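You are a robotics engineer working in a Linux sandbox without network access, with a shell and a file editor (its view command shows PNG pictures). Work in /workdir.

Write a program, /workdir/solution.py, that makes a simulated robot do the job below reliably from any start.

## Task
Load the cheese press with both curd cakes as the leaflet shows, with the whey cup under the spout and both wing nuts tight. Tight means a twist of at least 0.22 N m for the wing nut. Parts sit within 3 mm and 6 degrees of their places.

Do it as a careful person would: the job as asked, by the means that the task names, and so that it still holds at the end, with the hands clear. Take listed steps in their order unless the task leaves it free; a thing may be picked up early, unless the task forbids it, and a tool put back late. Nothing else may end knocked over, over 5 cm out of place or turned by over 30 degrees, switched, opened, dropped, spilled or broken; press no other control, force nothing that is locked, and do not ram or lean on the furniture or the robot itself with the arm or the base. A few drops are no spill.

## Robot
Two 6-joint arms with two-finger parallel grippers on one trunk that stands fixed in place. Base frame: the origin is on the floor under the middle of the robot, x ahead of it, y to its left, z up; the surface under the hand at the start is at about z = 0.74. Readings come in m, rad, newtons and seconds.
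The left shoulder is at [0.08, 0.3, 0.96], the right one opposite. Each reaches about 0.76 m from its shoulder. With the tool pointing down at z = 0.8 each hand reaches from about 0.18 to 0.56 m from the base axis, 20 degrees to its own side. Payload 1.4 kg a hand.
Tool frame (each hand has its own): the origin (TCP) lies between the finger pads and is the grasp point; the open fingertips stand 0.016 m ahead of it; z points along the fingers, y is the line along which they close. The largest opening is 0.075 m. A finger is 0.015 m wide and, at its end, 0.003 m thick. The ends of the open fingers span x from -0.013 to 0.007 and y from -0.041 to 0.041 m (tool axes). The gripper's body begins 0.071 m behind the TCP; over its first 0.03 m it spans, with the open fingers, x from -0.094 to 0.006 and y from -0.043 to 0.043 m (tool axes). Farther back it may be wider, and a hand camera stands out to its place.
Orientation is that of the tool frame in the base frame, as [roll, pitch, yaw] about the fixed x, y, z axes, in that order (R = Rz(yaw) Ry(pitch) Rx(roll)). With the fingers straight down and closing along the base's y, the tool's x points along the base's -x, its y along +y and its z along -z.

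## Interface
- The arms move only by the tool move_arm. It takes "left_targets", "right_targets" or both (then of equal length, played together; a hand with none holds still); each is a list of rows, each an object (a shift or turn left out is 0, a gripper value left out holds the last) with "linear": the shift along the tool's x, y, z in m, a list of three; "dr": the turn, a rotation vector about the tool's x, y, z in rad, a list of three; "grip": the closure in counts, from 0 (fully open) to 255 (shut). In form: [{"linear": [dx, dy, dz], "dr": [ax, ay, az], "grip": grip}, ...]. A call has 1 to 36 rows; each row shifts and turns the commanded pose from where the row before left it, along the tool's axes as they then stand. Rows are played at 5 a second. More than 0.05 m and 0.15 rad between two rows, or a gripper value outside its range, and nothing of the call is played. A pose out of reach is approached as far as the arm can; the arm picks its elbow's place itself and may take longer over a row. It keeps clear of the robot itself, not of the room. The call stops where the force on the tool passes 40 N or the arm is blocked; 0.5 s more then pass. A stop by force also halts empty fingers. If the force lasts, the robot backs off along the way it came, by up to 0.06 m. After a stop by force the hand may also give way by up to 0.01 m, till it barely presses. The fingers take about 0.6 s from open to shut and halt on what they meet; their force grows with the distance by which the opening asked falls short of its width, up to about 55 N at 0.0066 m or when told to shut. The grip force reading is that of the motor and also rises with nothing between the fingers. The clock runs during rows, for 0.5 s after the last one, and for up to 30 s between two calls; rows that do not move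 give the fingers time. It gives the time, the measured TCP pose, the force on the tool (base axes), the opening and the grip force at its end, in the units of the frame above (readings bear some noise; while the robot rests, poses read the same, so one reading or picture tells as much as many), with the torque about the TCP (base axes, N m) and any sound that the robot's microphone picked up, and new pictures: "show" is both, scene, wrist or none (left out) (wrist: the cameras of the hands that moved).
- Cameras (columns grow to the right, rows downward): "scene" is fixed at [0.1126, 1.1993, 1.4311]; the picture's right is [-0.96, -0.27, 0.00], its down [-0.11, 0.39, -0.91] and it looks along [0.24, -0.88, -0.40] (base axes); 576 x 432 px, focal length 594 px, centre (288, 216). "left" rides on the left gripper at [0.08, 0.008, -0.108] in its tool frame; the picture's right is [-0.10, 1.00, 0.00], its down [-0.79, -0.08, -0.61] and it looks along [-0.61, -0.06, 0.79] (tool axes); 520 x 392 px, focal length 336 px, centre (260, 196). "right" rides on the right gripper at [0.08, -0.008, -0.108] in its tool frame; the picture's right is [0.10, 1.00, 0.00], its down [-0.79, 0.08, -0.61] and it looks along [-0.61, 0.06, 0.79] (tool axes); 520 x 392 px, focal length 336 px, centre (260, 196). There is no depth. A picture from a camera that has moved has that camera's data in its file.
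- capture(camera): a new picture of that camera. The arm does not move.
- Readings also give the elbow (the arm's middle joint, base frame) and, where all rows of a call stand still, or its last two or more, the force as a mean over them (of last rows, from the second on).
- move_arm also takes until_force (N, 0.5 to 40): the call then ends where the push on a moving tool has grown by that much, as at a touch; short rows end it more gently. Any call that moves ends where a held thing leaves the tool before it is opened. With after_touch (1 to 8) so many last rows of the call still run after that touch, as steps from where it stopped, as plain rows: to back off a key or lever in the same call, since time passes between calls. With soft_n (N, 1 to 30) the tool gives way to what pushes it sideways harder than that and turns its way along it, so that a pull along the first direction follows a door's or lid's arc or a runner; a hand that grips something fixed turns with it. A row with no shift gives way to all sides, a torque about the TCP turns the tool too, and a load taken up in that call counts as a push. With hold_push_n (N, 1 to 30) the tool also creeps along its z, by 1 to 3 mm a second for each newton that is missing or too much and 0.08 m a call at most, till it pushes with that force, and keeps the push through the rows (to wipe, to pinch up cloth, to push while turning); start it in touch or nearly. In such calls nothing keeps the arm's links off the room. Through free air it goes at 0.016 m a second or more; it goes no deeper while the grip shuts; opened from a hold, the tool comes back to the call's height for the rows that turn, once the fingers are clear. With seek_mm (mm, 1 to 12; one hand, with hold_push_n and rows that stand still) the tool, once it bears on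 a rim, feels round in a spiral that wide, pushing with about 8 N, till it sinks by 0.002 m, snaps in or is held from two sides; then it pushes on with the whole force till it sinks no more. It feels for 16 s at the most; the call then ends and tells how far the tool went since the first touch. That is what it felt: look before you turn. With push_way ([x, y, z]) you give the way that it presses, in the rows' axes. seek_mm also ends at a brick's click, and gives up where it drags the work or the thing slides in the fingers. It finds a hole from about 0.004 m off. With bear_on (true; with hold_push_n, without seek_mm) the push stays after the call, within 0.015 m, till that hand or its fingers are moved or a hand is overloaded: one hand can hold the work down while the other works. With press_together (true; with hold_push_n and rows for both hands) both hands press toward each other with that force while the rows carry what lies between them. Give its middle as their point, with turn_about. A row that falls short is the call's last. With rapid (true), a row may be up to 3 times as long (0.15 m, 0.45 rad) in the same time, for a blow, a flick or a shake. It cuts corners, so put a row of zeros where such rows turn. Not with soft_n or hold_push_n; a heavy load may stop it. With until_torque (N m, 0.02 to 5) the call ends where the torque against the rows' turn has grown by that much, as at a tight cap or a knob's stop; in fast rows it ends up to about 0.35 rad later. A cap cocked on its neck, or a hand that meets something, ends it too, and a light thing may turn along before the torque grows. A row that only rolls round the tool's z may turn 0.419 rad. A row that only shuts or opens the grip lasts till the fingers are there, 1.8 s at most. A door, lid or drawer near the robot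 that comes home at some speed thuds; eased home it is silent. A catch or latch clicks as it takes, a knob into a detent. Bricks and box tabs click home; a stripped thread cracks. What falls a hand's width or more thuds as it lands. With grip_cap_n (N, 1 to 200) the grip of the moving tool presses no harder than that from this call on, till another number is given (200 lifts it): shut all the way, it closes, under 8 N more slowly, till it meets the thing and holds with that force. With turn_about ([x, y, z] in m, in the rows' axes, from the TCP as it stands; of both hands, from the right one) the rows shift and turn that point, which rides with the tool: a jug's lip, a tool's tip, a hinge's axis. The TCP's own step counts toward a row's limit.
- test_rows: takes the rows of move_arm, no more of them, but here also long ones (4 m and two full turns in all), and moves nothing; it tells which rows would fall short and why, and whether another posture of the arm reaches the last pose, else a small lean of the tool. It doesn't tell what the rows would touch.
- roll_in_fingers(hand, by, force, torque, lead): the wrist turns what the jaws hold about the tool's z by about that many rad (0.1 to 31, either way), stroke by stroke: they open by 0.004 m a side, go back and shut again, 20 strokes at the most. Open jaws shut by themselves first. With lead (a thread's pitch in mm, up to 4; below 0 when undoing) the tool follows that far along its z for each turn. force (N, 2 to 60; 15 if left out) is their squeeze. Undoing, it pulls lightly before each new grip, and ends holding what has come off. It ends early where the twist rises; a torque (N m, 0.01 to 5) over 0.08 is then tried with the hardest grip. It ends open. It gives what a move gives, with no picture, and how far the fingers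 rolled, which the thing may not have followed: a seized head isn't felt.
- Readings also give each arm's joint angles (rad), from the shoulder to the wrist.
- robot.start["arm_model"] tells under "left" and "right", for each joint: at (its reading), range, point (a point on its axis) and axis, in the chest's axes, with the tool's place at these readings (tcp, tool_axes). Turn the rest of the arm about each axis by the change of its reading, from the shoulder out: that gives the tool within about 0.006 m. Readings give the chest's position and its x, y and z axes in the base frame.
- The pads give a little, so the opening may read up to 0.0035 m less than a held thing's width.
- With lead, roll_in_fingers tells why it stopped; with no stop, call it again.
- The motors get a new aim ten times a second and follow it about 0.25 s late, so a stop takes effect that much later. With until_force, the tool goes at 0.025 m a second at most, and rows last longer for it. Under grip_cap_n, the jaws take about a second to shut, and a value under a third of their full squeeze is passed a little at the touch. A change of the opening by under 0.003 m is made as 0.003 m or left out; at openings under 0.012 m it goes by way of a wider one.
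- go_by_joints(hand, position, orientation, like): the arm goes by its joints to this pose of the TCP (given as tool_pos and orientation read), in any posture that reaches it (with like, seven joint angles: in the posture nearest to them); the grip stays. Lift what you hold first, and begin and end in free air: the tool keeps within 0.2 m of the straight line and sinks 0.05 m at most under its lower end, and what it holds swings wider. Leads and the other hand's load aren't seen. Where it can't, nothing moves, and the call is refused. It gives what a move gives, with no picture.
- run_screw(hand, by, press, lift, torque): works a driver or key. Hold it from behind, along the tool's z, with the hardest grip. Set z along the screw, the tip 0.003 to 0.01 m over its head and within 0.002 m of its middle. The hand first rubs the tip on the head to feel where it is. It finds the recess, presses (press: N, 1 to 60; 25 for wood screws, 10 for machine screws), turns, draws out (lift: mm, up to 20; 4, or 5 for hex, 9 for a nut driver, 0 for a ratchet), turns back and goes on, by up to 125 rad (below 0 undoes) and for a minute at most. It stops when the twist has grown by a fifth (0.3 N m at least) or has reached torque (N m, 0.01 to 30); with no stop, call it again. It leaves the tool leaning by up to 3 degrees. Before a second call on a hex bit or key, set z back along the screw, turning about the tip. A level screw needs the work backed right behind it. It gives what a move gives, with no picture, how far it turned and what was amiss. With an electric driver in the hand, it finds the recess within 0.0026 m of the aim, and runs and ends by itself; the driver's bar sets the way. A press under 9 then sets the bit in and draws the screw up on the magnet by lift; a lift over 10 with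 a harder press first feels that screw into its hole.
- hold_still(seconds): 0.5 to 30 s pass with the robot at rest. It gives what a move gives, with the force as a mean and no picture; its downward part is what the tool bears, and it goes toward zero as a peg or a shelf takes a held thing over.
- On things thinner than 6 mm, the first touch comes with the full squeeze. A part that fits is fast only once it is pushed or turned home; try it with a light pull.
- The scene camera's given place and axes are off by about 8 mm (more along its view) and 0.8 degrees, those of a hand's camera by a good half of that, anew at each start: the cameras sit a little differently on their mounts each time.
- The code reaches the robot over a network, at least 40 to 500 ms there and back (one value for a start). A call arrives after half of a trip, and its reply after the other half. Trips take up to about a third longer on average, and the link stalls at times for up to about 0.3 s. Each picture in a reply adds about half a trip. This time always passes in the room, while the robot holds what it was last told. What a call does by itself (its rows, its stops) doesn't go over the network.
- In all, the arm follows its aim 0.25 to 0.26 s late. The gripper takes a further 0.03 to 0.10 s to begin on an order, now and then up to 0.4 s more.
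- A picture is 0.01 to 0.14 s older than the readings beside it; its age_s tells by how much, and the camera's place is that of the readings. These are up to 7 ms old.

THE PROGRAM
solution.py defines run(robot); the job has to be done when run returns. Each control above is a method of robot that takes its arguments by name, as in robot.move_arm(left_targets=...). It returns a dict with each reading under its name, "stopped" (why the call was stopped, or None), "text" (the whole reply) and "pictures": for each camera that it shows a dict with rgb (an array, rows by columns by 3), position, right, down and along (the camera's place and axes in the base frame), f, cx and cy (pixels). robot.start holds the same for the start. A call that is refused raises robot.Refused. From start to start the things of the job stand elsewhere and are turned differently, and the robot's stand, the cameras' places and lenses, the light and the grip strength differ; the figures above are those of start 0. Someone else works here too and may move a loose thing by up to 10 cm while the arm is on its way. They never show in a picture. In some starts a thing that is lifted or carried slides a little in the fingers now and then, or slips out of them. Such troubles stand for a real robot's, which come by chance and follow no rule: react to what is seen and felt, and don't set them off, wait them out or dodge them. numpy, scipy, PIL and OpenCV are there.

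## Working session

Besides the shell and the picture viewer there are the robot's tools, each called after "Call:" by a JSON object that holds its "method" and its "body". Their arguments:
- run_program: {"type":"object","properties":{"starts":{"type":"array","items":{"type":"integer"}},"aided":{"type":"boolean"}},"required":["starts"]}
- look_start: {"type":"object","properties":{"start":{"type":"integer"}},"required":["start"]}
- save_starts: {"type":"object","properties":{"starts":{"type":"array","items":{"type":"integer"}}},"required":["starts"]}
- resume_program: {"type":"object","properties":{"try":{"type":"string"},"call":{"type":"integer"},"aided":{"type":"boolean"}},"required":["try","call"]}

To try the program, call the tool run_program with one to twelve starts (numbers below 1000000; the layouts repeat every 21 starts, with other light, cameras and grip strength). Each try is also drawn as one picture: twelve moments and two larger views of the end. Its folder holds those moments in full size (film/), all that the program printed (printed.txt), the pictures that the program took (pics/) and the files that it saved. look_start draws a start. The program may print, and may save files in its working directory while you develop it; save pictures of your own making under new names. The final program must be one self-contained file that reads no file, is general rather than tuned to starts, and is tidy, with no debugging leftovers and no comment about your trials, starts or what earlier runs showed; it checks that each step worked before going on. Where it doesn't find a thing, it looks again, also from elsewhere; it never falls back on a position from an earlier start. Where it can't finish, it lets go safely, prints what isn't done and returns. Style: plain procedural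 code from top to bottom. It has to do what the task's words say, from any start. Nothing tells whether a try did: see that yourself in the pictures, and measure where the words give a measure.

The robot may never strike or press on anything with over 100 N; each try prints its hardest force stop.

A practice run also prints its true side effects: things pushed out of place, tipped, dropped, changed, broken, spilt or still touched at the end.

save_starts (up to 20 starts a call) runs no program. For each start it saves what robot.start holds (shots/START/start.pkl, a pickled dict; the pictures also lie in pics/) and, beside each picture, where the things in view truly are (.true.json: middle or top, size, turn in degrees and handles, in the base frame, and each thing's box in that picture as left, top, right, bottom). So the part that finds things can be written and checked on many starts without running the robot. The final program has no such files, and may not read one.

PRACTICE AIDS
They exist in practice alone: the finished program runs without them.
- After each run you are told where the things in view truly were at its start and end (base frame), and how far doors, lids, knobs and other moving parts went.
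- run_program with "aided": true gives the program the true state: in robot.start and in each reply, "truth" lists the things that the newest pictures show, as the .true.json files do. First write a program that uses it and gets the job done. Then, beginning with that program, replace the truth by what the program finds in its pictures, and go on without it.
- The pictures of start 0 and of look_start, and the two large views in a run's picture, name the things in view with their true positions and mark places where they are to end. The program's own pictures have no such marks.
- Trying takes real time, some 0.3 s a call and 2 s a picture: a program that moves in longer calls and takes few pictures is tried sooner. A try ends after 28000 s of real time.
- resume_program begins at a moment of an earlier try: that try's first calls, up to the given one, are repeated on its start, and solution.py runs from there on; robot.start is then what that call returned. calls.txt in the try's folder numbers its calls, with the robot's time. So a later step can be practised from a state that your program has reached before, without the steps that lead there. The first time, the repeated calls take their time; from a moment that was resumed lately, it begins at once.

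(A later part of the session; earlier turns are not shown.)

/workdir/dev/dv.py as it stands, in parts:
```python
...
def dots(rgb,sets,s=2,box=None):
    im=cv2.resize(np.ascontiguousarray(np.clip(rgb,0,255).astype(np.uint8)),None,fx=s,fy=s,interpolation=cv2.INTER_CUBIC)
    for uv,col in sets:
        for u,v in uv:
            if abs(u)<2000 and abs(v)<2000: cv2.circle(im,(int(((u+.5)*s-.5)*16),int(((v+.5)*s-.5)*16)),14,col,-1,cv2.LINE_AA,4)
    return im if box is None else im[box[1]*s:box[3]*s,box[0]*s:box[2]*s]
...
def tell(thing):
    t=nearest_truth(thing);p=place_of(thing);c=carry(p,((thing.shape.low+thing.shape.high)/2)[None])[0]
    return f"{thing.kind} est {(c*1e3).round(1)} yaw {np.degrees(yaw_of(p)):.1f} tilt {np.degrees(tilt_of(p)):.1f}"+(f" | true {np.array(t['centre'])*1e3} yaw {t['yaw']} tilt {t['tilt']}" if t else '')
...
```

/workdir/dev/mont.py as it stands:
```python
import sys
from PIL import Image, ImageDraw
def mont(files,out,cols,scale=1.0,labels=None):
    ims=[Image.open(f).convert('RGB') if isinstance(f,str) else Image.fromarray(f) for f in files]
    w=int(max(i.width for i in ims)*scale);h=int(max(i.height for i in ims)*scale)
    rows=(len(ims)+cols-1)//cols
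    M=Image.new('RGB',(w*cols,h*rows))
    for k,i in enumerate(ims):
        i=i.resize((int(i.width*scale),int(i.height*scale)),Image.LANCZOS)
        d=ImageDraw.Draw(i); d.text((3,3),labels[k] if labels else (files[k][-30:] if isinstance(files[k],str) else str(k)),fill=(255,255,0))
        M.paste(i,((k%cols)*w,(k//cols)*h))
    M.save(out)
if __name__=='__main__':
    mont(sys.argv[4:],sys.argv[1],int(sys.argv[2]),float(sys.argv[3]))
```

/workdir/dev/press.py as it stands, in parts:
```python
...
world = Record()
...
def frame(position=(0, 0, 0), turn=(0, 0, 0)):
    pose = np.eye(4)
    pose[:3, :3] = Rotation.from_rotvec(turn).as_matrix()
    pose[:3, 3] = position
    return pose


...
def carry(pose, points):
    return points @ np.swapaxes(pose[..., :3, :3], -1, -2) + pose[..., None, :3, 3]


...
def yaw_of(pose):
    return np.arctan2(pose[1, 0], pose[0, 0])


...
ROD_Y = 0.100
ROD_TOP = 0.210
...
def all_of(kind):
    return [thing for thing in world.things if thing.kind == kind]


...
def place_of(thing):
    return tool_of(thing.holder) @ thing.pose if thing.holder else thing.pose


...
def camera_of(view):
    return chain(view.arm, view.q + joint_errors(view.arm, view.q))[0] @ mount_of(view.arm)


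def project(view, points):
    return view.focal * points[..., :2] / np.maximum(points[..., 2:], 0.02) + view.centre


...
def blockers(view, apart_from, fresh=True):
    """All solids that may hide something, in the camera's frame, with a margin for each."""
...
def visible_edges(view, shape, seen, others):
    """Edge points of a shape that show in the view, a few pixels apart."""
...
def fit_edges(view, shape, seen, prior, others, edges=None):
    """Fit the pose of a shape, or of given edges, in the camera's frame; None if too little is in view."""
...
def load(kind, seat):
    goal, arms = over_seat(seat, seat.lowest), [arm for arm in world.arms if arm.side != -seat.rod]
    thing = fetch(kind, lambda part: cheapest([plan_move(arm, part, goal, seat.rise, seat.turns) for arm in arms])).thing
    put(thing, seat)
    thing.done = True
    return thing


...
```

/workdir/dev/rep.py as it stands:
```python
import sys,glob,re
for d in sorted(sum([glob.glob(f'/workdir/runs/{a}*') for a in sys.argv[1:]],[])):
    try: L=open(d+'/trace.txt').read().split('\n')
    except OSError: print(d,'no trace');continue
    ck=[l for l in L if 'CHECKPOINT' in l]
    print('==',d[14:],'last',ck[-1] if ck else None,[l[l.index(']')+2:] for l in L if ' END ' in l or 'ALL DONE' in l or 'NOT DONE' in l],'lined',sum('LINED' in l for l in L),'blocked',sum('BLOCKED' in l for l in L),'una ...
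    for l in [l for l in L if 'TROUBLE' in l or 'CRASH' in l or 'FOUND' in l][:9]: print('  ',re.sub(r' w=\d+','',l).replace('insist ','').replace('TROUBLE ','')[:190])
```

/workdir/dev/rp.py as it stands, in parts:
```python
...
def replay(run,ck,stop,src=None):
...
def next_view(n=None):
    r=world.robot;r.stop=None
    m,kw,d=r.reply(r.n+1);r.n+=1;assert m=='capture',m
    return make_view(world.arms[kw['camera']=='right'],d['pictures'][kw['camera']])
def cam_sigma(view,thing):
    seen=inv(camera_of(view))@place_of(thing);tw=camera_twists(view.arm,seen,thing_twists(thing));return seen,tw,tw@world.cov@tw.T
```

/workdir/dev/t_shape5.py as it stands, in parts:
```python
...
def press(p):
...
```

Call:
{"method": "run_program", "body": {"starts": [28,29,30,31,32,33,34,36,37,56], "aided": true}}

```text
start 28: the program ran to its end; ended at 1955 s after 858 calls; force stops 0; side effects: none; picture: runs/033_start28/film.png
truly, at the start (base frame, m): whey pan middle [0.645, 0.305, 0.749], turned -120.0 degrees; cheese mould middle [0.412, 0.312, 0.775], turned -79.0 degrees; curd cake middle [0.43, -0.22, 0.774], turned -92.0 degrees; wooden follower middle [0.53, -0.198, 0.767], turned -64.0 degrees; cheese mould middle [0.485, 0.172, 0.775], turned -87.0 degrees; curd cake middle [0.427, -0.304, 0.774], turned -92.0 degrees; wooden follower middle [0.64, -0.328, 0.767], turned -111.0 degrees; pressure bar middle [0.561, -0.4, 0.748], turned 3.0 degrees; whey cup middle [0.353, 0.41, 0.762], turned -93.0 degrees; wing nut middle [0.437, -0.48, 0.751], turned -101.0 degrees; wing nut middle [0.502, -0.493, 0.751], turned -124.0 degrees; curd board middle [0.428, -0.262, 0.746], turned -92.0 degrees; press leaflet middle [0.742, -0.06, 0.873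], turned -96.0 degrees
truly, at the end (base frame, m): whey pan middle [0.524, 0.001, 0.811], turned -90.0 degrees; cheese mould middle [0.54, -0.04, 0.841], turned 167.0 degrees; wooden follower middle [0.54, -0.04, 0.882], turned -103.0 degrees; cheese mould middle [0.54, 0.041, 0.841], turned -126.0 degrees; wooden follower middle [0.539, 0.041, 0.882], turned -61.0 degrees; pressure bar middle [0.538, 0.0, 0.917], turned 90.0 degrees; whey cup middle [0.447, 0.0, 0.772], turned -53.0 degrees; wing nut middle [0.538, 0.1, 0.936], turned 102.0 degrees; wing nut middle [0.538, -0.1, 0.935], turned -99.0 degrees; curd board middle [0.428, -0.262, 0.746], turned -92.0 degrees
Mishap: the mould is not where it was.
[857 t=1951 w=2484] ALL DONE

start 29: the program ran to its end; ended at 1381 s after 856 calls; force stops 0; side effects: press bar is still touched; picture: runs/033_start29/film.png
truly, at the start (base frame, m): whey pan middle [0.555, 0.26, 0.749], turned -91.0 degrees; cheese mould middle [0.319, 0.3, 0.775], turned -105.0 degrees; curd cake middle [0.339, -0.204, 0.774], turned -66.0 degrees; wooden follower middle [0.486, -0.227, 0.767], turned -88.0 degrees; cheese mould middle [0.427, 0.21, 0.775], turned -106.0 degrees; curd cake middle [0.373, -0.281, 0.774], turned -66.0 degrees; wooden follower middle [0.559, -0.322, 0.767], turned -78.0 degrees; pressure bar middle [0.627, -0.396, 0.748], turned -1.0 degrees; whey cup middle [0.494, 0.391, 0.762], turned -106.0 degrees; wing nut middle [0.424, -0.45, 0.751], turned -86.0 degrees; wing nut middle [0.458, -0.378, 0.751], turned -120.0 degrees; curd board middle [0.356, -0.243, 0.746], turned -66.0 degrees; press leaflet middle [0.75, 0.022, 0.873], turned -88.0 degrees
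truly, at the end (base frame, m): whey pan middle [0.524, -0.001, 0.811], turned -90.0 degrees; cheese mould middle [0.539, 0.038, 0.841], turned -44.0 degrees; wooden follower middle [0.537, -0.04, 0.882], turned -58.0 degrees; cheese mould middle [0.538, -0.041, 0.841], turned 164.0 degrees; wooden follower middle [0.539, 0.037, 0.882], turned -28.0 degrees; pressure bar middle [0.437, 0.314, 0.998], turned -178.0 degrees; whey cup middle [0.447, 0.0, 0.772], turned -75.0 degrees; wing nut middle [0.424, -0.45, 0.751], turned -86.0 degrees; wing nut middle [0.458, -0.378, 0.751], turned -120.0 degrees; curd board middle [0.356, -0.243, 0.746], turned -66.0 degrees
Mishap: the bar does not go over the first rod.
Mishap: the bar does not go over the first rod.
Mishap: the bar does not go over the first rod.
Mishap: the bar does not go over the first rod.
Mishap: the bar does not go over the first rod.
Mishap: the bar does not go over the first rod.
[852 t=1367 w=1952] NOT DONE the bar

start 30: the program ran to its end; ended at 1840 s after 790 calls; force stops 0; side effects: none; picture: runs/033_start30/film.png
truly, at the start (base frame, m): whey pan middle [0.682, 0.249, 0.749], turned -66.0 degrees; cheese mould middle [0.36, 0.337, 0.775], turned -109.0 degrees; curd cake middle [0.369, -0.15, 0.774], turned -87.0 degrees; wooden follower middle [0.509, -0.231, 0.767], turned -100.0 degrees; cheese mould middle [0.461, 0.227, 0.775], turned -85.0 degrees; curd cake middle [0.373, -0.234, 0.774], turned -87.0 degrees; wooden follower middle [0.571, -0.316, 0.767], turned -81.0 degrees; pressure bar middle [0.478, -0.397, 0.748], turned 8.0 degrees; whey cup middle [0.423, 0.435, 0.762], turned -123.0 degrees; wing nut middle [0.389, -0.501, 0.751],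 turned -114.0 degrees; wing nut middle [0.637, -0.39, 0.751], turned -96.0 degrees; curd board middle [0.371, -0.192, 0.746], turned -87.0 degrees; press leaflet middle [0.733, -0.09, 0.873], turned -85.0 degrees
truly, at the end (base frame, m): whey pan middle [0.525, 0.001, 0.811], turned -90.0 degrees; cheese mould middle [0.539, 0.042, 0.841], turned -56.0 degrees; wooden follower middle [0.54, -0.04, 0.882], turned -71.0 degrees; cheese mould middle [0.54, -0.039, 0.841], turned 177.0 degrees; wooden follower middle [0.538, 0.042, 0.882], turned -12.0 degrees; pressure bar middle [0.538, 0.001, 0.917], turned 90.0 degrees; wing nut middle [0.538, 0.1, 0.936], turned -69.0 degrees; wing nut middle [0.538, -0.1, 0.936], turned -89.0 degrees; curd board middle [0.371, -0.192, 0.746], turned -87.0 degrees
Mishap: the cake is not where it was.
[789 t=1836 w=2382] ALL DONE

start 31: the program ran to its end; ended at 1808 s after 800 calls; force stops 0; side effects: none; picture: runs/033_start31/film.png
truly, at the start (base frame, m): whey pan middle [0.55, 0.274, 0.749], turned -92.0 degrees; cheese mould middle [0.382, 0.366, 0.775], turned -90.0 degrees; curd cake middle [0.381, -0.161, 0.774], turned -88.0 degrees; wooden follower middle [0.671, -0.125, 0.767], turned -62.0 degrees; cheese mould middle [0.424, 0.232, 0.775], turned -107.0 degrees; curd cake middle [0.385, -0.245, 0.774], turned -88.0 degrees; wooden follower middle [0.682, -0.261, 0.767], turned -70.0 degrees; pressure bar middle [0.573, -0.34, 0.748], turned -6.0 degrees; whey cup middle [0.363, 0.503, 0.762], turned -58.0 degrees; wing nut middle [0.46, -0.417, 0.751], turned -116.0 degrees; wing nut middle [0.415, -0.37, 0.751], turned -95.0 degrees; curd board middle [0.383, -0.203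, 0.746], turned -88.0 degrees; press leaflet middle [0.772, 0.158, 0.873], turned -85.0 degrees
truly, at the end (base frame, m): whey pan middle [0.523, 0.051, 0.811], turned -90.0 degrees; cheese mould middle [0.537, 0.092, 0.841], turned 129.0 degrees; wooden follower middle [0.538, 0.012, 0.881], turned -71.0 degrees; cheese mould middle [0.539, 0.011, 0.841], turned 175.0 degrees; wooden follower middle [0.537, 0.093, 0.881], turned -29.0 degrees; pressure bar middle [0.538, 0.05, 0.916], turned 90.0 degrees; whey cup middle [0.448, 0.05, 0.772], turned -36.0 degrees; wing nut middle [0.538, -0.05, 0.934], turned 16.0 degrees; wing nut middle [0.538, 0.15, 0.936], turned 80.0 degrees; curd board middle [0.383, -0.203, 0.746], turned -88.0 degrees
Mishap: the bar is not where it was.
[799 t=1804 w=2277] ALL DONE

start 32: the program ran to its end; ended at 1782 s after 822 calls; force stops 0; side effects: none; picture: runs/033_start32/film.png
truly, at the start (base frame, m): whey pan middle [0.574, 0.299, 0.749], turned -98.0 degrees; cheese mould middle [0.325, 0.207, 0.775], turned -101.0 degrees; curd cake middle [0.36, -0.122, 0.774], turned -72.0 degrees; wooden follower middle [0.622, -0.152, 0.767], turned -124.0 degrees; cheese mould middle [0.421, 0.257, 0.775], turned -77.0 degrees; curd cake middle [0.385, -0.202, 0.774], turned -72.0 degrees; wooden follower middle [0.525, -0.268, 0.767], turned -64.0 degrees; pressure bar middle [0.479, -0.384, 0.748], turned -5.0 degrees; whey cup middle [0.406, 0.395, 0.762], turned -98.0 degrees; wing nut middle [0.425, -0.47, 0.751], turned -75.0 degrees; wing nut middle [0.48, -0.482, 0.751], turned -114.0 degrees; curd board middle [0.373, -0.162, 0.746], turned -72.0 degrees
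truly, at the end (base frame, m): whey pan middle [0.522, 0.001, 0.811], turned -90.0 degrees; cheese mould middle [0.537, 0.04, 0.841], turned -30.0 degrees; wooden follower middle [0.536, -0.04, 0.882], turned 176.0 degrees; cheese mould middle [0.537, -0.039, 0.841], turned -66.0 degrees; wooden follower middle [0.538, 0.04, 0.882], turned -64.0 degrees; pressure bar middle [0.537, 0.0, 0.917], turned 90.0 degrees; whey cup middle [0.448, -0.001, 0.772], turned -59.0 degrees; wing nut middle [0.538, -0.1, 0.935], turned -58.0 degrees; wing nut middle [0.538, 0.1, 0.936], turned -75.0 degrees; curd board middle [0.373, -0.162, 0.746], turned -72.0 degrees
Mishap: the bar does not go over the first rod.
[821 t=1779 w=2276] ALL DONE

start 33: the program ran to its end; ended at 2423 s after 1165 calls; force stops 0; side effects: none; picture: runs/033_start33/film.png
truly, at the start (base frame, m): whey pan middle [0.592, 0.277, 0.749], turned -73.0 degrees; cheese mould middle [0.35, 0.266, 0.775], turned -94.0 degrees; curd cake middle [0.335, -0.125, 0.774], turned -58.0 degrees; wooden follower middle [0.538, -0.162, 0.767], turned -104.0 degrees; cheese mould middle [0.446, 0.267, 0.775], turned -114.0 degrees; curd cake middle [0.381, -0.196, 0.774], turned -58.0 degrees; wooden follower middle [0.547, -0.267, 0.767], turned -104.0 degrees; pressure bar middle [0.591, -0.398, 0.748], turned 0.0 degrees; whey cup middle [0.529, 0.465, 0.762], turned -106.0 degrees; wing nut middle [0.419, -0.484, 0.751], turned -65.0 degrees; wing nut middle [0.469, -0.472, 0.751], turned -107.0 degrees; curd board middle [0.358, -0.16, 0.746], turned -58.0 degrees; press leaflet middle [0.736, -0.125, 0.873], turned -99.0 degrees
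truly, at the end (base frame, m): whey pan middle [0.524, 0.001, 0.811], turned -90.0 degrees; cheese mould middle [0.54, -0.039, 0.841], turned -71.0 degrees; wooden follower middle [0.541, -0.04, 0.882], turned 174.0 degrees; cheese mould middle [0.54, 0.041, 0.841], turned -64.0 degrees; wooden follower middle [0.539, 0.04, 0.882], turned -97.0 degrees; pressure bar middle [0.537, 0.0, 0.917], turned 90.0 degrees; whey cup middle [0.449, -0.001, 0.772], turned -96.0 degrees; wing nut middle [0.538, -0.1, 0.936], turned -36.0 degrees; wing nut middle [0.538, 0.1, 0.936], turned -137.0 degrees; curd board middle [0.358, -0.16, 0.746], turned -58.0 degrees
Mishap: the bar does not go over the first rod.
Mishap: the bar does not go over the first rod.
Mishap: the bar does not go over the first rod.
[1164 t=2419 w=3104] ALL DONE

start 34: the program ran to its end; ended at 1640 s after 760 calls; force stops 0; side effects: none; picture: runs/033_start34/film.png
truly, at the start (base frame, m): whey pan middle [0.656, 0.293, 0.749], turned -103.0 degrees; cheese mould middle [0.352, 0.222, 0.775], turned -67.0 degrees; curd cake middle [0.377, -0.18, 0.774], turned -113.0 degrees; wooden follower middle [0.543, -0.188, 0.767], turned -103.0 degrees; cheese mould middle [0.487, 0.24, 0.775], turned -62.0 degrees; curd cake middle [0.345, -0.257, 0.774], turned -113.0 degrees; wooden follower middle [0.601, -0.285, 0.767], turned -63.0 degrees; pressure bar middle [0.51, -0.392, 0.748], turned -8.0 degrees; whey cup middle [0.515, 0.479, 0.762], turned -89.0 degrees; wing nut middle [0.368, -0.5, 0.751], turned -106.0 degrees; wing nut middle [0.543, -0.482, 0.751], turned -53.0 degrees; curd board middle [0.361, -0.219, 0.746], turned -113.0 degrees; press leaflet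 middle [0.764, -0.045, 0.873], turned -86.0 degrees
truly, at the end (base frame, m): whey pan middle [0.524, -0.001, 0.811], turned -90.0 degrees; cheese mould middle [0.539, 0.039, 0.841], turned 4.0 degrees; wooden follower middle [0.538, -0.041, 0.882], turned -160.0 degrees; cheese mould middle [0.538, -0.04, 0.841], turned -62.0 degrees; wooden follower middle [0.54, 0.039, 0.882], turned -3.0 degrees; pressure bar middle [0.538, 0.0, 0.917], turned 90.0 degrees; whey cup middle [0.448, -0.001, 0.772], turned -141.0 degrees; wing nut middle [0.538, 0.1, 0.936], turned 104.0 degrees; wing nut middle [0.538, -0.1, 0.935], turned -96.0 degrees; curd board middle [0.361, -0.219, 0.746], turned -113.0 degrees
Mishap: the follower is not where it was.
Mishap: the right arm stopped in row 6 (right hand): the held thing left the tool; the commanded pose is now the measured one.
Mishap: the left arm stopped in row 8 (left hand): the held thing left the tool; the commanded pose is now the measured one.
[759 t=1636 w=2003] ALL DONE

start 36: the program ran to its end; ended at 750 s after 345 calls; force stops 0; side effects: none; picture: runs/033_start36/film.png
truly, at the start (base frame, m): whey pan middle [0.568, 0.263, 0.749], turned -80.0 degrees; cheese mould middle [0.386, 0.345, 0.775], turned -116.0 degrees; curd cake middle [0.366, -0.144, 0.774], turned -94.0 degrees; wooden follower middle [0.489, -0.173, 0.767], turned -53.0 degrees; cheese mould middle [0.428, 0.226, 0.775], turned -118.0 degrees; curd cake middle [0.36, -0.228, 0.774], turned -94.0 degrees; wooden follower middle [0.486, -0.269, 0.767], turned -66.0 degrees; pressure bar middle [0.588, -0.399, 0.748], turned 2.0 degrees; whey cup middle [0.528, 0.456, 0.762], turned -116.0 degrees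; wing nut middle [0.424, -0.474, 0.751], turned -52.0 degrees; curd board middle [0.363, -0.186, 0.746], turned -94.0 degrees
truly, at the end (base frame, m): whey pan middle [0.524, 0.001, 0.811], turned -90.0 degrees; cheese mould middle [0.334, 0.318, 0.77], turned -131.0 degrees; curd cake middle [0.366, -0.144, 0.774], turned -94.0 degrees; wooden follower middle [0.489, -0.173, 0.767], turned -53.0 degrees; cheese mould middle [0.54, -0.039, 0.841], turned 156.0 degrees; curd cake middle [0.36, -0.228, 0.774], turned -94.0 degrees; wooden follower middle [0.486, -0.269, 0.767], turned -66.0 degrees; pressure bar middle [0.588, -0.399, 0.748], turned 2.0 degrees; whey cup middle [0.448, 0.0, 0.773], turned -108.0 degrees; wing nut middle [0.424, -0.474, 0.751], turned -52.0 degrees; wing nut middle [0.609, -0.507, 0.751], turned -87.0 degrees; curd board middle [0.363, -0.186, 0.746], turned -94.0 degrees
Mishap: the left arm stopped in row 14 (left hand): the held thing left the tool; the commanded pose is now the measured one.
Mishap: the mould cannot be found.
Mishap: the mould cannot be found.
Mishap: the mould cannot be found.
Mishap: the mould cannot be found.
Mishap: the mould cannot be found.
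[345 t=749 w=894] NOT DONE the left mould

start 37: the program ran to its end; ended at 3049 s after 1480 calls; force stops 0; side effects: none; picture: runs/033_start37/film.png
truly, at the start (base frame, m): whey pan middle [0.566, 0.279, 0.749], turned -83.0 degrees; cheese mould middle [0.401, 0.34, 0.775], turned -74.0 degrees; curd cake middle [0.445, -0.23, 0.774], turned -93.0 degrees; wooden follower middle [0.633, -0.238, 0.767], turned -91.0 degrees; cheese mould middle [0.392, 0.229, 0.775], turned -78.0 degrees; curd cake middle [0.44, -0.314, 0.774], turned -93.0 degrees; wooden follower middle [0.556, -0.195, 0.767], turned -109.0 degrees; pressure bar middle [0.532, -0.395, 0.748], turned 0.0 degrees; whey cup middle [0.518, 0.462, 0.762], turned -122.0 degrees; wing nut middle [0.317, -0.375, 0.751], turned -56.0 degrees; wing nut middle [0.609, -0.457, 0.751], turned -74.0 degrees; curd board middle [0.442, -0.272, 0.746], turned -93.0 degrees; press leaflet middle [0.815, 0.12, 0.873], turned -80.0 degrees
truly, at the end (base frame, m): whey pan middle [0.524, 0.001, 0.811], turned -90.0 degrees; cheese mould middle [0.539, -0.039, 0.841], turned -64.0 degrees; wooden follower middle [0.538, 0.04, 0.882], turned -61.0 degrees; cheese mould middle [0.539, 0.041, 0.841], turned -6.0 degrees; wooden follower middle [0.539, -0.039, 0.882], turned -148.0 degrees; pressure bar middle [0.537, -0.001, 0.918], turned 90.0 degrees; whey cup middle [0.449, 0.0, 0.772], turned -112.0 degrees; wing nut middle [0.538, 0.1, 0.934], turned 0.0 degrees; wing nut middle [0.538, -0.1, 0.939], turned 156.0 degrees; curd board middle [0.442, -0.272, 0.746], turned -93.0 degrees
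Mishap: the mould is not where it was.
Mishap: the bar does not go over the first rod.
Mishap: the bar does not go over the first rod.
Mishap: the bar does not go over the first rod.
Mishap: the bar does not go over the first rod.
Mishap: the nut is not where it was.
Mishap: the left nut is not seen on its rod.
[1479 t=3045 w=4381] ALL DONE

start 56: the program ran to its end; ended at 1913 s after 812 calls; force stops 1, the hardest at 43 N; side effects: none; picture: runs/033_start56/film.png
truly, at the start (base frame, m): whey pan middle [0.63, 0.269, 0.749], turned -71.0 degrees; cheese mould middle [0.49, 0.312, 0.775], turned -107.0 degrees; curd cake middle [0.42, -0.209, 0.774], turned -80.0 degrees; wooden follower middle [0.677, -0.227, 0.767], turned -97.0 degrees; cheese mould middle [0.475, 0.188, 0.775], turned -98.0 degrees; curd cake middle [0.434, -0.292, 0.774], turned -80.0 degrees; wooden follower middle [0.543, -0.3, 0.767], turned -84.0 degrees; pressure bar middle [0.57, -0.392, 0.748], turned 5.0 degrees; whey cup middle [0.459, 0.396, 0.762], turned -71.0 degrees; wing nut middle [0.367, -0.471, 0.751], turned -54.0 degrees; wing nut middle [0.465, -0.469, 0.751], turned -52.0 degrees; curd board middle [0.427, -0.25, 0.746], turned -80.0 degrees
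truly, at the end (base frame, m): whey pan middle [0.574, 0.0, 0.811], turned -90.0 degrees; cheese mould middle [0.588, -0.041, 0.841], turned -108.0 degrees; wooden follower middle [0.588, 0.038, 0.882], turned -65.0 degrees; cheese mould middle [0.588, 0.039, 0.841], turned -128.0 degrees; wooden follower middle [0.588, -0.042, 0.882], turned -45.0 degrees; pressure bar middle [0.588, -0.001, 0.919], turned 90.0 degrees; whey cup middle [0.498, 0.0, 0.772], turned -41.0 degrees; wing nut middle [0.588, 0.1, 0.934], turned -33.0 degrees; wing nut middle [0.588, -0.1, 0.943], turned 134.0 degrees; curd board middle [0.427, -0.25, 0.746], turned -80.0 degrees
Mishap: the cake is not where it was.
Mishap: the fingers missed the cake.
Mishap: the left arm stopped in row 5 (left hand): the force on the tool passed its limit at 43 N (the readings are from after the stop); the commanded pose is now the measured one.
[811 t=1908 w=2400] ALL DONE
```

```bash
cd /workdir; sort -k2 -n /tmp/mem.txt | tail -2; python3 dev/rep.py 033 | cut -c1-200
```

```text
03:11:05 3113 5.31
03:10:55 3155 4.54
== 033_start28 last [857 t=1951 w=2484] CHECKPOINT 12 ['ALL DONE', ' END cpu 168 MB 340'] lined 10 blocked 0 unal 0 strokes 32
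   [166 t=329]  the mould is not where it was < load_mould load fetch take sight
   [170 t=338]  FOUND mould est [435.4 245.3 775. ] yaw -0.0 tilt 0.0 | true [432. 245. 775.] yaw -87.0 tilt 0
   [596 t=1337]  the right arm stopped in row 5 (right hand): the held thing left the tool; the commanded pose is now the measured one < tighten_nuts screw stroke swing follow play
   [671 t=1572]  the right arm stopped in row 5 (right hand): the held thing left the tool; the commanded pose is now the measured one < tighten_nuts screw stroke swing follow play
== 033_start29 last [289 t=570 w=760] CHECKPOINT 08 ['NOT DONE the bar', ' END cpu 196 MB 344'] lined 8 blocked 0 unal 0 strokes 0
   [397 t=734]  the bar does not go over the first rod < load_bar thread_bar
   [480 t=850]  the bar does not go over the first rod < load_bar thread_bar
   [563 t=967]  the bar does not go over the first rod < load_bar thread_bar
   [634 t=1064]  the bar does not go over the first rod < load_bar thread_bar
   [776 t=1264]  the bar does not go over the first rod < load_bar thread_bar
   [852 t=1367]  the bar does not go over the first rod < load_bar thread_bar
== 033_start30 last [789 t=1836 w=2382] CHECKPOINT 12 ['ALL DONE', ' END cpu 164 MB 335'] lined 11 blocked 1 unal 0 strokes 29
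   [220 t=436]  the cake is not where it was < load_cake load fetch take sight
   [224 t=445]  FOUND cake est [ 366.  -229.1  774.5] yaw -0.1 tilt 0.0 | true [ 373. -234.  774.] yaw -87.0 tilt 0
== 033_start31 last [799 t=1804 w=2277] CHECKPOINT 12 ['ALL DONE', ' END cpu 162 MB 335'] lined 13 blocked 3 unal 0 strokes 28
   [337 t=631]  the bar is not where it was < load_bar fetch take sight
   [339 t=634]  FOUND bar est [ 654.  -373.6  748. ] yaw -5.4 tilt 0.0 | true [ 655. -377.  748.] yaw -6.0 tilt 0
   [680 t=1538]  the right arm stopped in row 5 (right hand): the held thing left the tool; the commanded pose is now the measured one < tighten_nuts screw stroke swing follow play
== 033_start32 last [821 t=1779 w=2276] CHECKPOINT 12 ['ALL DONE', ' END cpu 182 MB 342'] lined 10 blocked 0 unal 0 strokes 27
   [363 t=662]  the bar does not go over the first rod < load_bar thread_bar
   [764 t=1657]  the right arm stopped in row 4 (right hand): the held thing left the tool; the commanded pose is now the measured one < tighten_nuts screw stroke swing follow play
== 033_start33 last [1164 t=2419 w=3104] CHECKPOINT 12 ['ALL DONE', ' END cpu 239 MB 335'] lined 10 blocked 0 unal 0 strokes 33
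   [397 t=748]  the bar does not go over the first rod < load_bar thread_bar
   [474 t=859]  the bar does not go over the first rod < load_bar thread_bar
   [555 t=976]  the bar does not go over the first rod < load_bar thread_bar
   [869 t=1636]  the left arm stopped in row 7 (left hand): the held thing left the tool; the commanded pose is now the measured one < tighten_nuts screw stroke swing follow play
   [893 t=1722]  the left arm stopped in row 5 (left hand): the held thing left the tool; the commanded pose is now the measured one < tighten_nuts screw stroke swing follow play
   [939 t=1876]  the right arm stopped in row 6 (right hand): the held thing left the tool; the commanded pose is now the measured one < tighten_nuts screw stroke swing follow play
== 033_start34 last [759 t=1636 w=2003] CHECKPOINT 12 ['ALL DONE', ' END cpu 160 MB 344'] lined 10 blocked 0 unal 0 strokes 26
   [258 t=467]  the follower is not where it was < load_follower load fetch take sight
   [260 t=471]  FOUND follower est [ 447.3 -219.4  767. ] yaw 0.0 tilt 0.0 | true [ 453. -219.  767.] yaw -101.0 tilt 0
   [275 t=499]  the right arm stopped in row 6 (right hand): the held thing left the tool; the commanded pose is now the measured one < load_follower load put travel follow play
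   [278 t=503]  FOUND follower est [ 461.2 -179.   767. ] yaw 17.7 tilt 0.0 | true [ 467. -179.  767.] yaw -92.0 tilt 0
   [430 t=777]  the left arm stopped in row 8 (left hand): the held thing left the tool; the commanded pose is now the measured one < load_nut load fetch take rise follow play
   [436 t=791]  FOUND nut est [330.8  -2.9 751.1] yaw 179.7 tilt 0.0 | true [335.  -4. 751.] yaw 1.0 tilt 0
== 033_start36 last [127 t=278 w=396] CHECKPOINT 03 ['NOT DONE the left mould', ' END cpu 92 MB 346'] lined 3 blocked 0 unal 0 strokes 0
   [139 t=308]  the left arm stopped in row 14 (left hand): the held thing left the tool; the commanded pose is now the measured one < load_mould load put travel follow play
   [181 t=397]  the mould cannot be found < find_again
   [222 t=485]  the mould cannot be found < find_again
   [263 t=573]  the mould cannot be found < find_again
   [304 t=661]  the mould cannot be found < find_again
   [345 t=749]  the mould cannot be found < find_again
== 033_start37 last [1479 t=3045 w=4381] CHECKPOINT 12 ['ALL DONE', ' END cpu 253 MB 338'] lined 10 blocked 0 unal 20 strokes 45
   [137 t=280]  the mould is not where it was < load_mould load fetch take sight
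   [141 t=290]  FOUND mould est [384.2 224.  775. ] yaw -1.2 tilt 0.0 | true [392. 229. 775.] yaw -78.0 tilt 0
   [405 t=751]  the bar does not go over the first rod < load_bar thread_bar
   [470 t=840]  the bar does not go over the first rod < load_bar thread_bar
   [534 t=928]  the bar does not go over the first rod < load_bar thread_bar
   [603 t=1023]  the bar does not go over the first rod < load_bar thread_bar
   [644 t=1095]  the nut is not where it was < load_nut load fetch take sight
   [646 t=1098]  FOUND nut est [ 509.4 -424.9  751. ] yaw -68.9 tilt 0.0 | true [ 518. -420.  751.] yaw -69.0 tilt 0
   [756 t=1331]  the left arm stopped in row 2 (left hand): the held thing left the tool; the commanded pose is now the measured one < tighten_nuts screw stroke swing follow play
== 033_start56 last [811 t=1908 w=2400] CHECKPOINT 12 ['ALL DONE', ' END cpu 161 MB 339'] lined 13 blocked 3 unal 1 strokes 23
   [177 t=376]  the cake is not where it was < load_cake load fetch take sight
   [179 t=381]  FOUND cake est [ 447.  -291.8  774.5] yaw -0.0 tilt 0.0 | true [ 434. -292.  774.] yaw -80.0 tilt 0
   [193 t=412]  the fingers missed the cake < load_cake load fetch take shut_on
   [554 t=1202]  the left arm stopped in row 5 (left hand): the held thing left the tool; the commanded pose is now the measured one < tighten_nuts screw stroke swing follow play
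   [572 t=1267]  the left arm stopped in row 6 (left hand): the held thing left the tool; the commanded pose is now the measured one < tighten_nuts screw stroke swing follow play
   [657 t=1527]  the left arm stopped in row 5 (left hand): the held thing left the tool; the commanded pose is now the measured one < tighten_nuts screw stroke swing follow play
   [682 t=1604]  the left arm stopped in row 5 (left hand): the force on the tool passed its limit at 43 N (the readings are from after the stop); the commanded pose is now the measured one < t
   [743 t=1749]  the left arm stopped in row 6 (left hand): the held thing left the tool; the commanded pose is now the measured one < tighten_nuts screw stroke swing follow play
```

```bash
cd /workdir/runs; sed -n '/PASSED/,/first rod/p' 033_start29/trace.txt | sed 's/ w=[0-9]*//; s/ \(fol\|mou\|cak\|pan\|cup\|boa\|nut\)[01]\.[0-9]*//g; s/bar est //' | cut -c1-150 | grep -v search | head -30
```

```text
[316 t=620]  PASSED [ 408.2 -132.  1010.5] yaw 68.1 tilt 0.6 | true [ 408. -136. 1010.] yaw 68.0 tilt 0
[320 t=634]  LOOSEN bar
[320 t=634]  look r pre0.88 bar0.95 [540.2  11.7 979.9] yaw 91.9 tilt 1.9 | true [541.   3. 979.] yaw 91.0 tilt 2
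[321 t=634]  look l pre0.94 bar0.74 [539.7   9.  980.4] yaw 91.8 tilt 1.9 | true [541.   3. 979.] yaw 91.0 tilt 2
[325 t=643]  settle True 4 calls [-0.2  0.7 -0.6] [ 1. 19. -3.]
[326 t=643]  look r pre0.89 bar0.82 [537.9   5.7 963.1] yaw 90.2 tilt 2.3 | true [538.   0. 962.] yaw 89.0 tilt 3
[327 t=643]  LOOSEN bar
[327 t=643]  look l pre0.90 bar0.98 [542.    3.5 962.7] yaw 89.8 tilt 2.4 | true [538.   0. 962.] yaw 89.0 tilt 3
[330 t=650]  settle True 3 calls [-0.1 -0.   0.1] [-3. 13.  2.]
[331 t=650]  look r pre0.86 bar0.78 [535.6   5.5 964.1] yaw 90.0 tilt 2.4 | true [534.   1. 964.] yaw 90.0 tilt 3
[332 t=650]  look l pre0.93 bar0.95 [535.6   5.1 964.2] yaw 89.9 tilt 2.4 | true [534.   1. 964.] yaw 90.0 tilt 3
[336 t=658]  settle True 4 calls [-0.4 -0.2 -0.1] [  2. -22.   7.]
[337 t=658]  look r pre0.89 bar0.75 [538.    5.1 963.2] yaw 90.9 tilt 2.2 | true [537.   2. 962.] yaw 91.0 tilt 2
[338 t=658]  look l pre0.91 bar0.95 [538.3   5.9 962.8] yaw 90.9 tilt 2.2 | true [537.   2. 962.] yaw 91.0 tilt 2
[339 t=661]  settle True 1 calls [-0.1 -0.2 -0.1] [ -0. -23.   4.]
[340 t=661]  look r pre0.89 bar0.75 [538.1   5.  963.6] yaw 90.7 tilt 2.4 | true [537.   1. 963.] yaw 91.0 tilt 2
[341 t=661]  look l pre0.89 bar0.98 [538.1   5.  963.6] yaw 90.6 tilt 2.4 | true [537.   1. 963.] yaw 91.0 tilt 2
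[343 t=665]  look r pre0.89 bar0.81 [538.1   5.1 961. ] yaw 90.7 tilt 2.2 | true [537.   1. 961.] yaw 91.0 tilt 2
[344 t=665]  look l pre0.90 bar0.98 [538.1   5.1 961.1] yaw 90.7 tilt 2.2 | true [537.   1. 961.] yaw 91.0 tilt 2
[346 t=668]  look r pre0.87 bar0.79 [538.4   5.9 968.1] yaw 90.8 tilt 2.1 | true [537.   1. 968.] yaw 91.0 tilt 2
[347 t=668]  look l pre0.89 bar0.97 [538.1   5.2 968.5] yaw 90.7 tilt 2.2 | true [537.   1. 968.] yaw 91.0 tilt 2
[351 t=677]  settle True 4 calls [-0.  -0.2  0.6] [ -0. -15.   6.]
[352 t=677]  look r pre0.86 bar0.82 [538.4   5.  964.3] yaw 90.7 tilt 2.2 | true [537.   1. 963.] yaw 91.0 tilt 2
[353 t=677]  look l pre0.88 bar0.97 [538.3   4.8 964.2] yaw 90.7 tilt 2.3 | true [537.   1. 963.] yaw 91.0 tilt 2
[355 t=680]  look r pre0.89 bar0.78 [537.9   4.  961.4] yaw 90.6 tilt 2.2 | true [537.   1. 961.] yaw 91.0 tilt 2
[356 t=680]  look l pre0.89 bar0.98 [538.2   4.7 961.3] yaw 90.7 tilt 2.1 | true [537.   0. 961.] yaw 91.0 tilt 2
[358 t=683]  look r pre0.87 bar0.78 [538.    4.7 971.8] yaw 90.7 tilt 2.3 | true [537.   1. 971.] yaw 91.0 tilt 2
[359 t=683]  look l pre0.92 bar0.99 [538.    4.7 971.8] yaw 90.7 tilt 2.3 | true [537.   0. 971.] yaw 91.0 tilt 2
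[363 t=692]  settle True 4 calls [-0.   0.5 -0.8] [2. 1. 8.]
[364 t=692]  look r pre0.89 bar0.78 [538.6   5.4 961.7] yaw 90.9 tilt 1.8 | true [537.   0. 962.] yaw 91.0 tilt 2
```

```bash
cd /workdir/runs/033_start29/ov; python3 - <<'E'
import sys; sys.path.insert(0,'/workdir/dev')
from mont import mont
from PIL import Image
import numpy as np
a=Image.open('0343_r.jpg').crop((250,100,750,520));b=Image.open('0344_l.jpg').crop((250,60,750,480))
mont([np.array(a),np.array(b)],'/workdir/dev/m.png',2,1.7)
E
cd /workdir/dev; cat > t.py <<'E'
from rp import *
for run in ('033_start29','033_start32','033_start33','033_start37','033_start28','033_start30','033_start31','033_start34','033_start56'):
    d=pickle.load(open(f'/workdir/runs/{run}/ck_08.pkl','rb'));pr=d['press'].pose
    L=pickle.load(open(f'/workdir/runs/{run}/log.pkl','rb'))
    fin=[t['centre'] for t in L[-3][2].get('truth') or [] if 'nut' in t['name']]
    print(run[4:],(pr[:3,3]*1e3).round(1),round(np.degrees(yaw_of(pr)),2),[(t['centre'][:2]) for t in d['truth'] if 'mould' in t['name']])
E
python3 t.py
```

```text
start29 [538.1   4.9 739.7] 0.44 [[0.539, 0.038], [0.538, -0.041]]
start32 [529.7  -1.3 739.7] -0.08 [[0.537, 0.04], [0.537, -0.039]]
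start33 [534.5  -1.2 739.7] -0.17 [[0.54, -0.04], [0.54, 0.041]]
start37 [529.   -4.9 739.7] -0.02 [[0.539, -0.039], [0.539, 0.042]]
start28 [541.2   0.1 739.7] 0.28 [[0.54, -0.04], [0.54, 0.041]]
start30 [527.9   6.2 739.7] 0.43 [[0.539, 0.042], [0.54, -0.039]]
start31 [533.4  52.3 739.7] 0.31 [[0.537, 0.092], [0.539, 0.01]]
start34 [532.9  -0.9 739.7] -0.38 [[0.539, 0.039], [0.538, -0.041]]
start56 [598.2   0.5 739.5] 0.4 [[0.588, -0.041], [0.588, 0.039]]
```

View /workdir/dev/m.png

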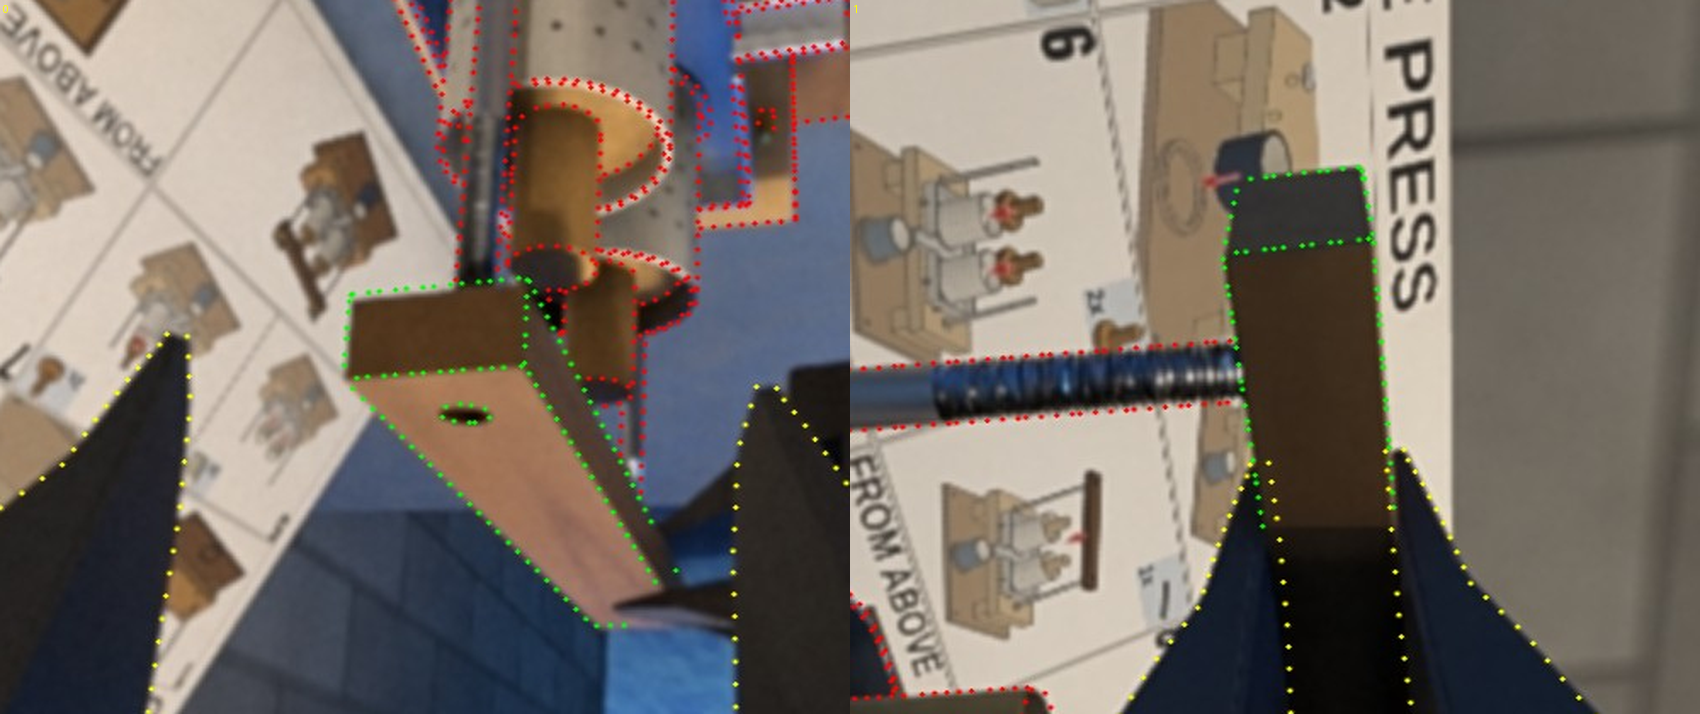

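```bash
cd /workdir/dev; cp press.py press_v4.py; cat > t.py <<'E'
from rp import *
def probe(run,stop):
    replay(run,8,stop)
    v=next_view();bar=all_of('bar')[0];side=bar.holder.side;near=bar.flip@frame((ROD_Y,0,0));far=bar.flip@frame((-ROD_Y,0,0))
    off=lambda pp,bp:[((inv(pp)@bp@h)[:3,3]-(0,s*ROD_Y,ROD_TOP)).round(4)*1e3 for h,s in((near,side),(far,-side))]
    print(run,world.robot.n,v.arm.name,'filter',off(world.press.pose,place_of(bar)),tell(bar)[-45:])
    F={}
    for t in (world.press,bar):
        seen,tw,pr=cam_sigma(v,t);f=fit_edges(v,t.shape,seen,pr+np.diag(np.square([.002]*3+[.006]*3)),blockers(v,t));F[t.kind]=f
        print('  ',t.kind,round(f.share,2),round(f.count),(f.x*1e3).round(1),'prior sig',(np.sqrt(np.diag(pr))*1e3).round(1))
    print('   free',off(F['press'].pose,F['bar'].pose),'cam',(inv(world.press.pose)@camera_of(v))[:3,3]*1e3)
    return v,F
v,F=probe('033_start29',339)
sets=[]
for k,f in F.items():
    t=all_of(k)[0];p,w=visible_edges(v,t.shape,f.pose,blockers(v,t));sets.append((project(v,carry(f.pose,p))[::2],(0,255,0)))
cv2.imwrite('m.png',dots(v.image*1.3,sets,6,(160,20,360,250))[...,::-1])
E
python3 t.py
```

```text
033_start29 340 right filter [array([-0.1, -0.2,  2.4]), array([ 0.6, -0.1,  9.4])] t 2.4 | true [537.   1. 963.] yaw 91.0 tilt 2
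   press 0.89 187 [-0.9 -0.3 -1.6  1.1  2.3  0.4] prior sig [0.3 0.3 0.3 0.7 1.  0.9]
   bar 0.97 108 [ 1.1  0.9 -1.6 -0.2  3.   5.4] prior sig [0.4 0.3 0.4 5.2 1.5 2.8]
   free [array([-1.1,  1.4,  1.9]), array([0.6, 1.5, 9.8])] cam [ -59.21 -285.97  309.47]
```

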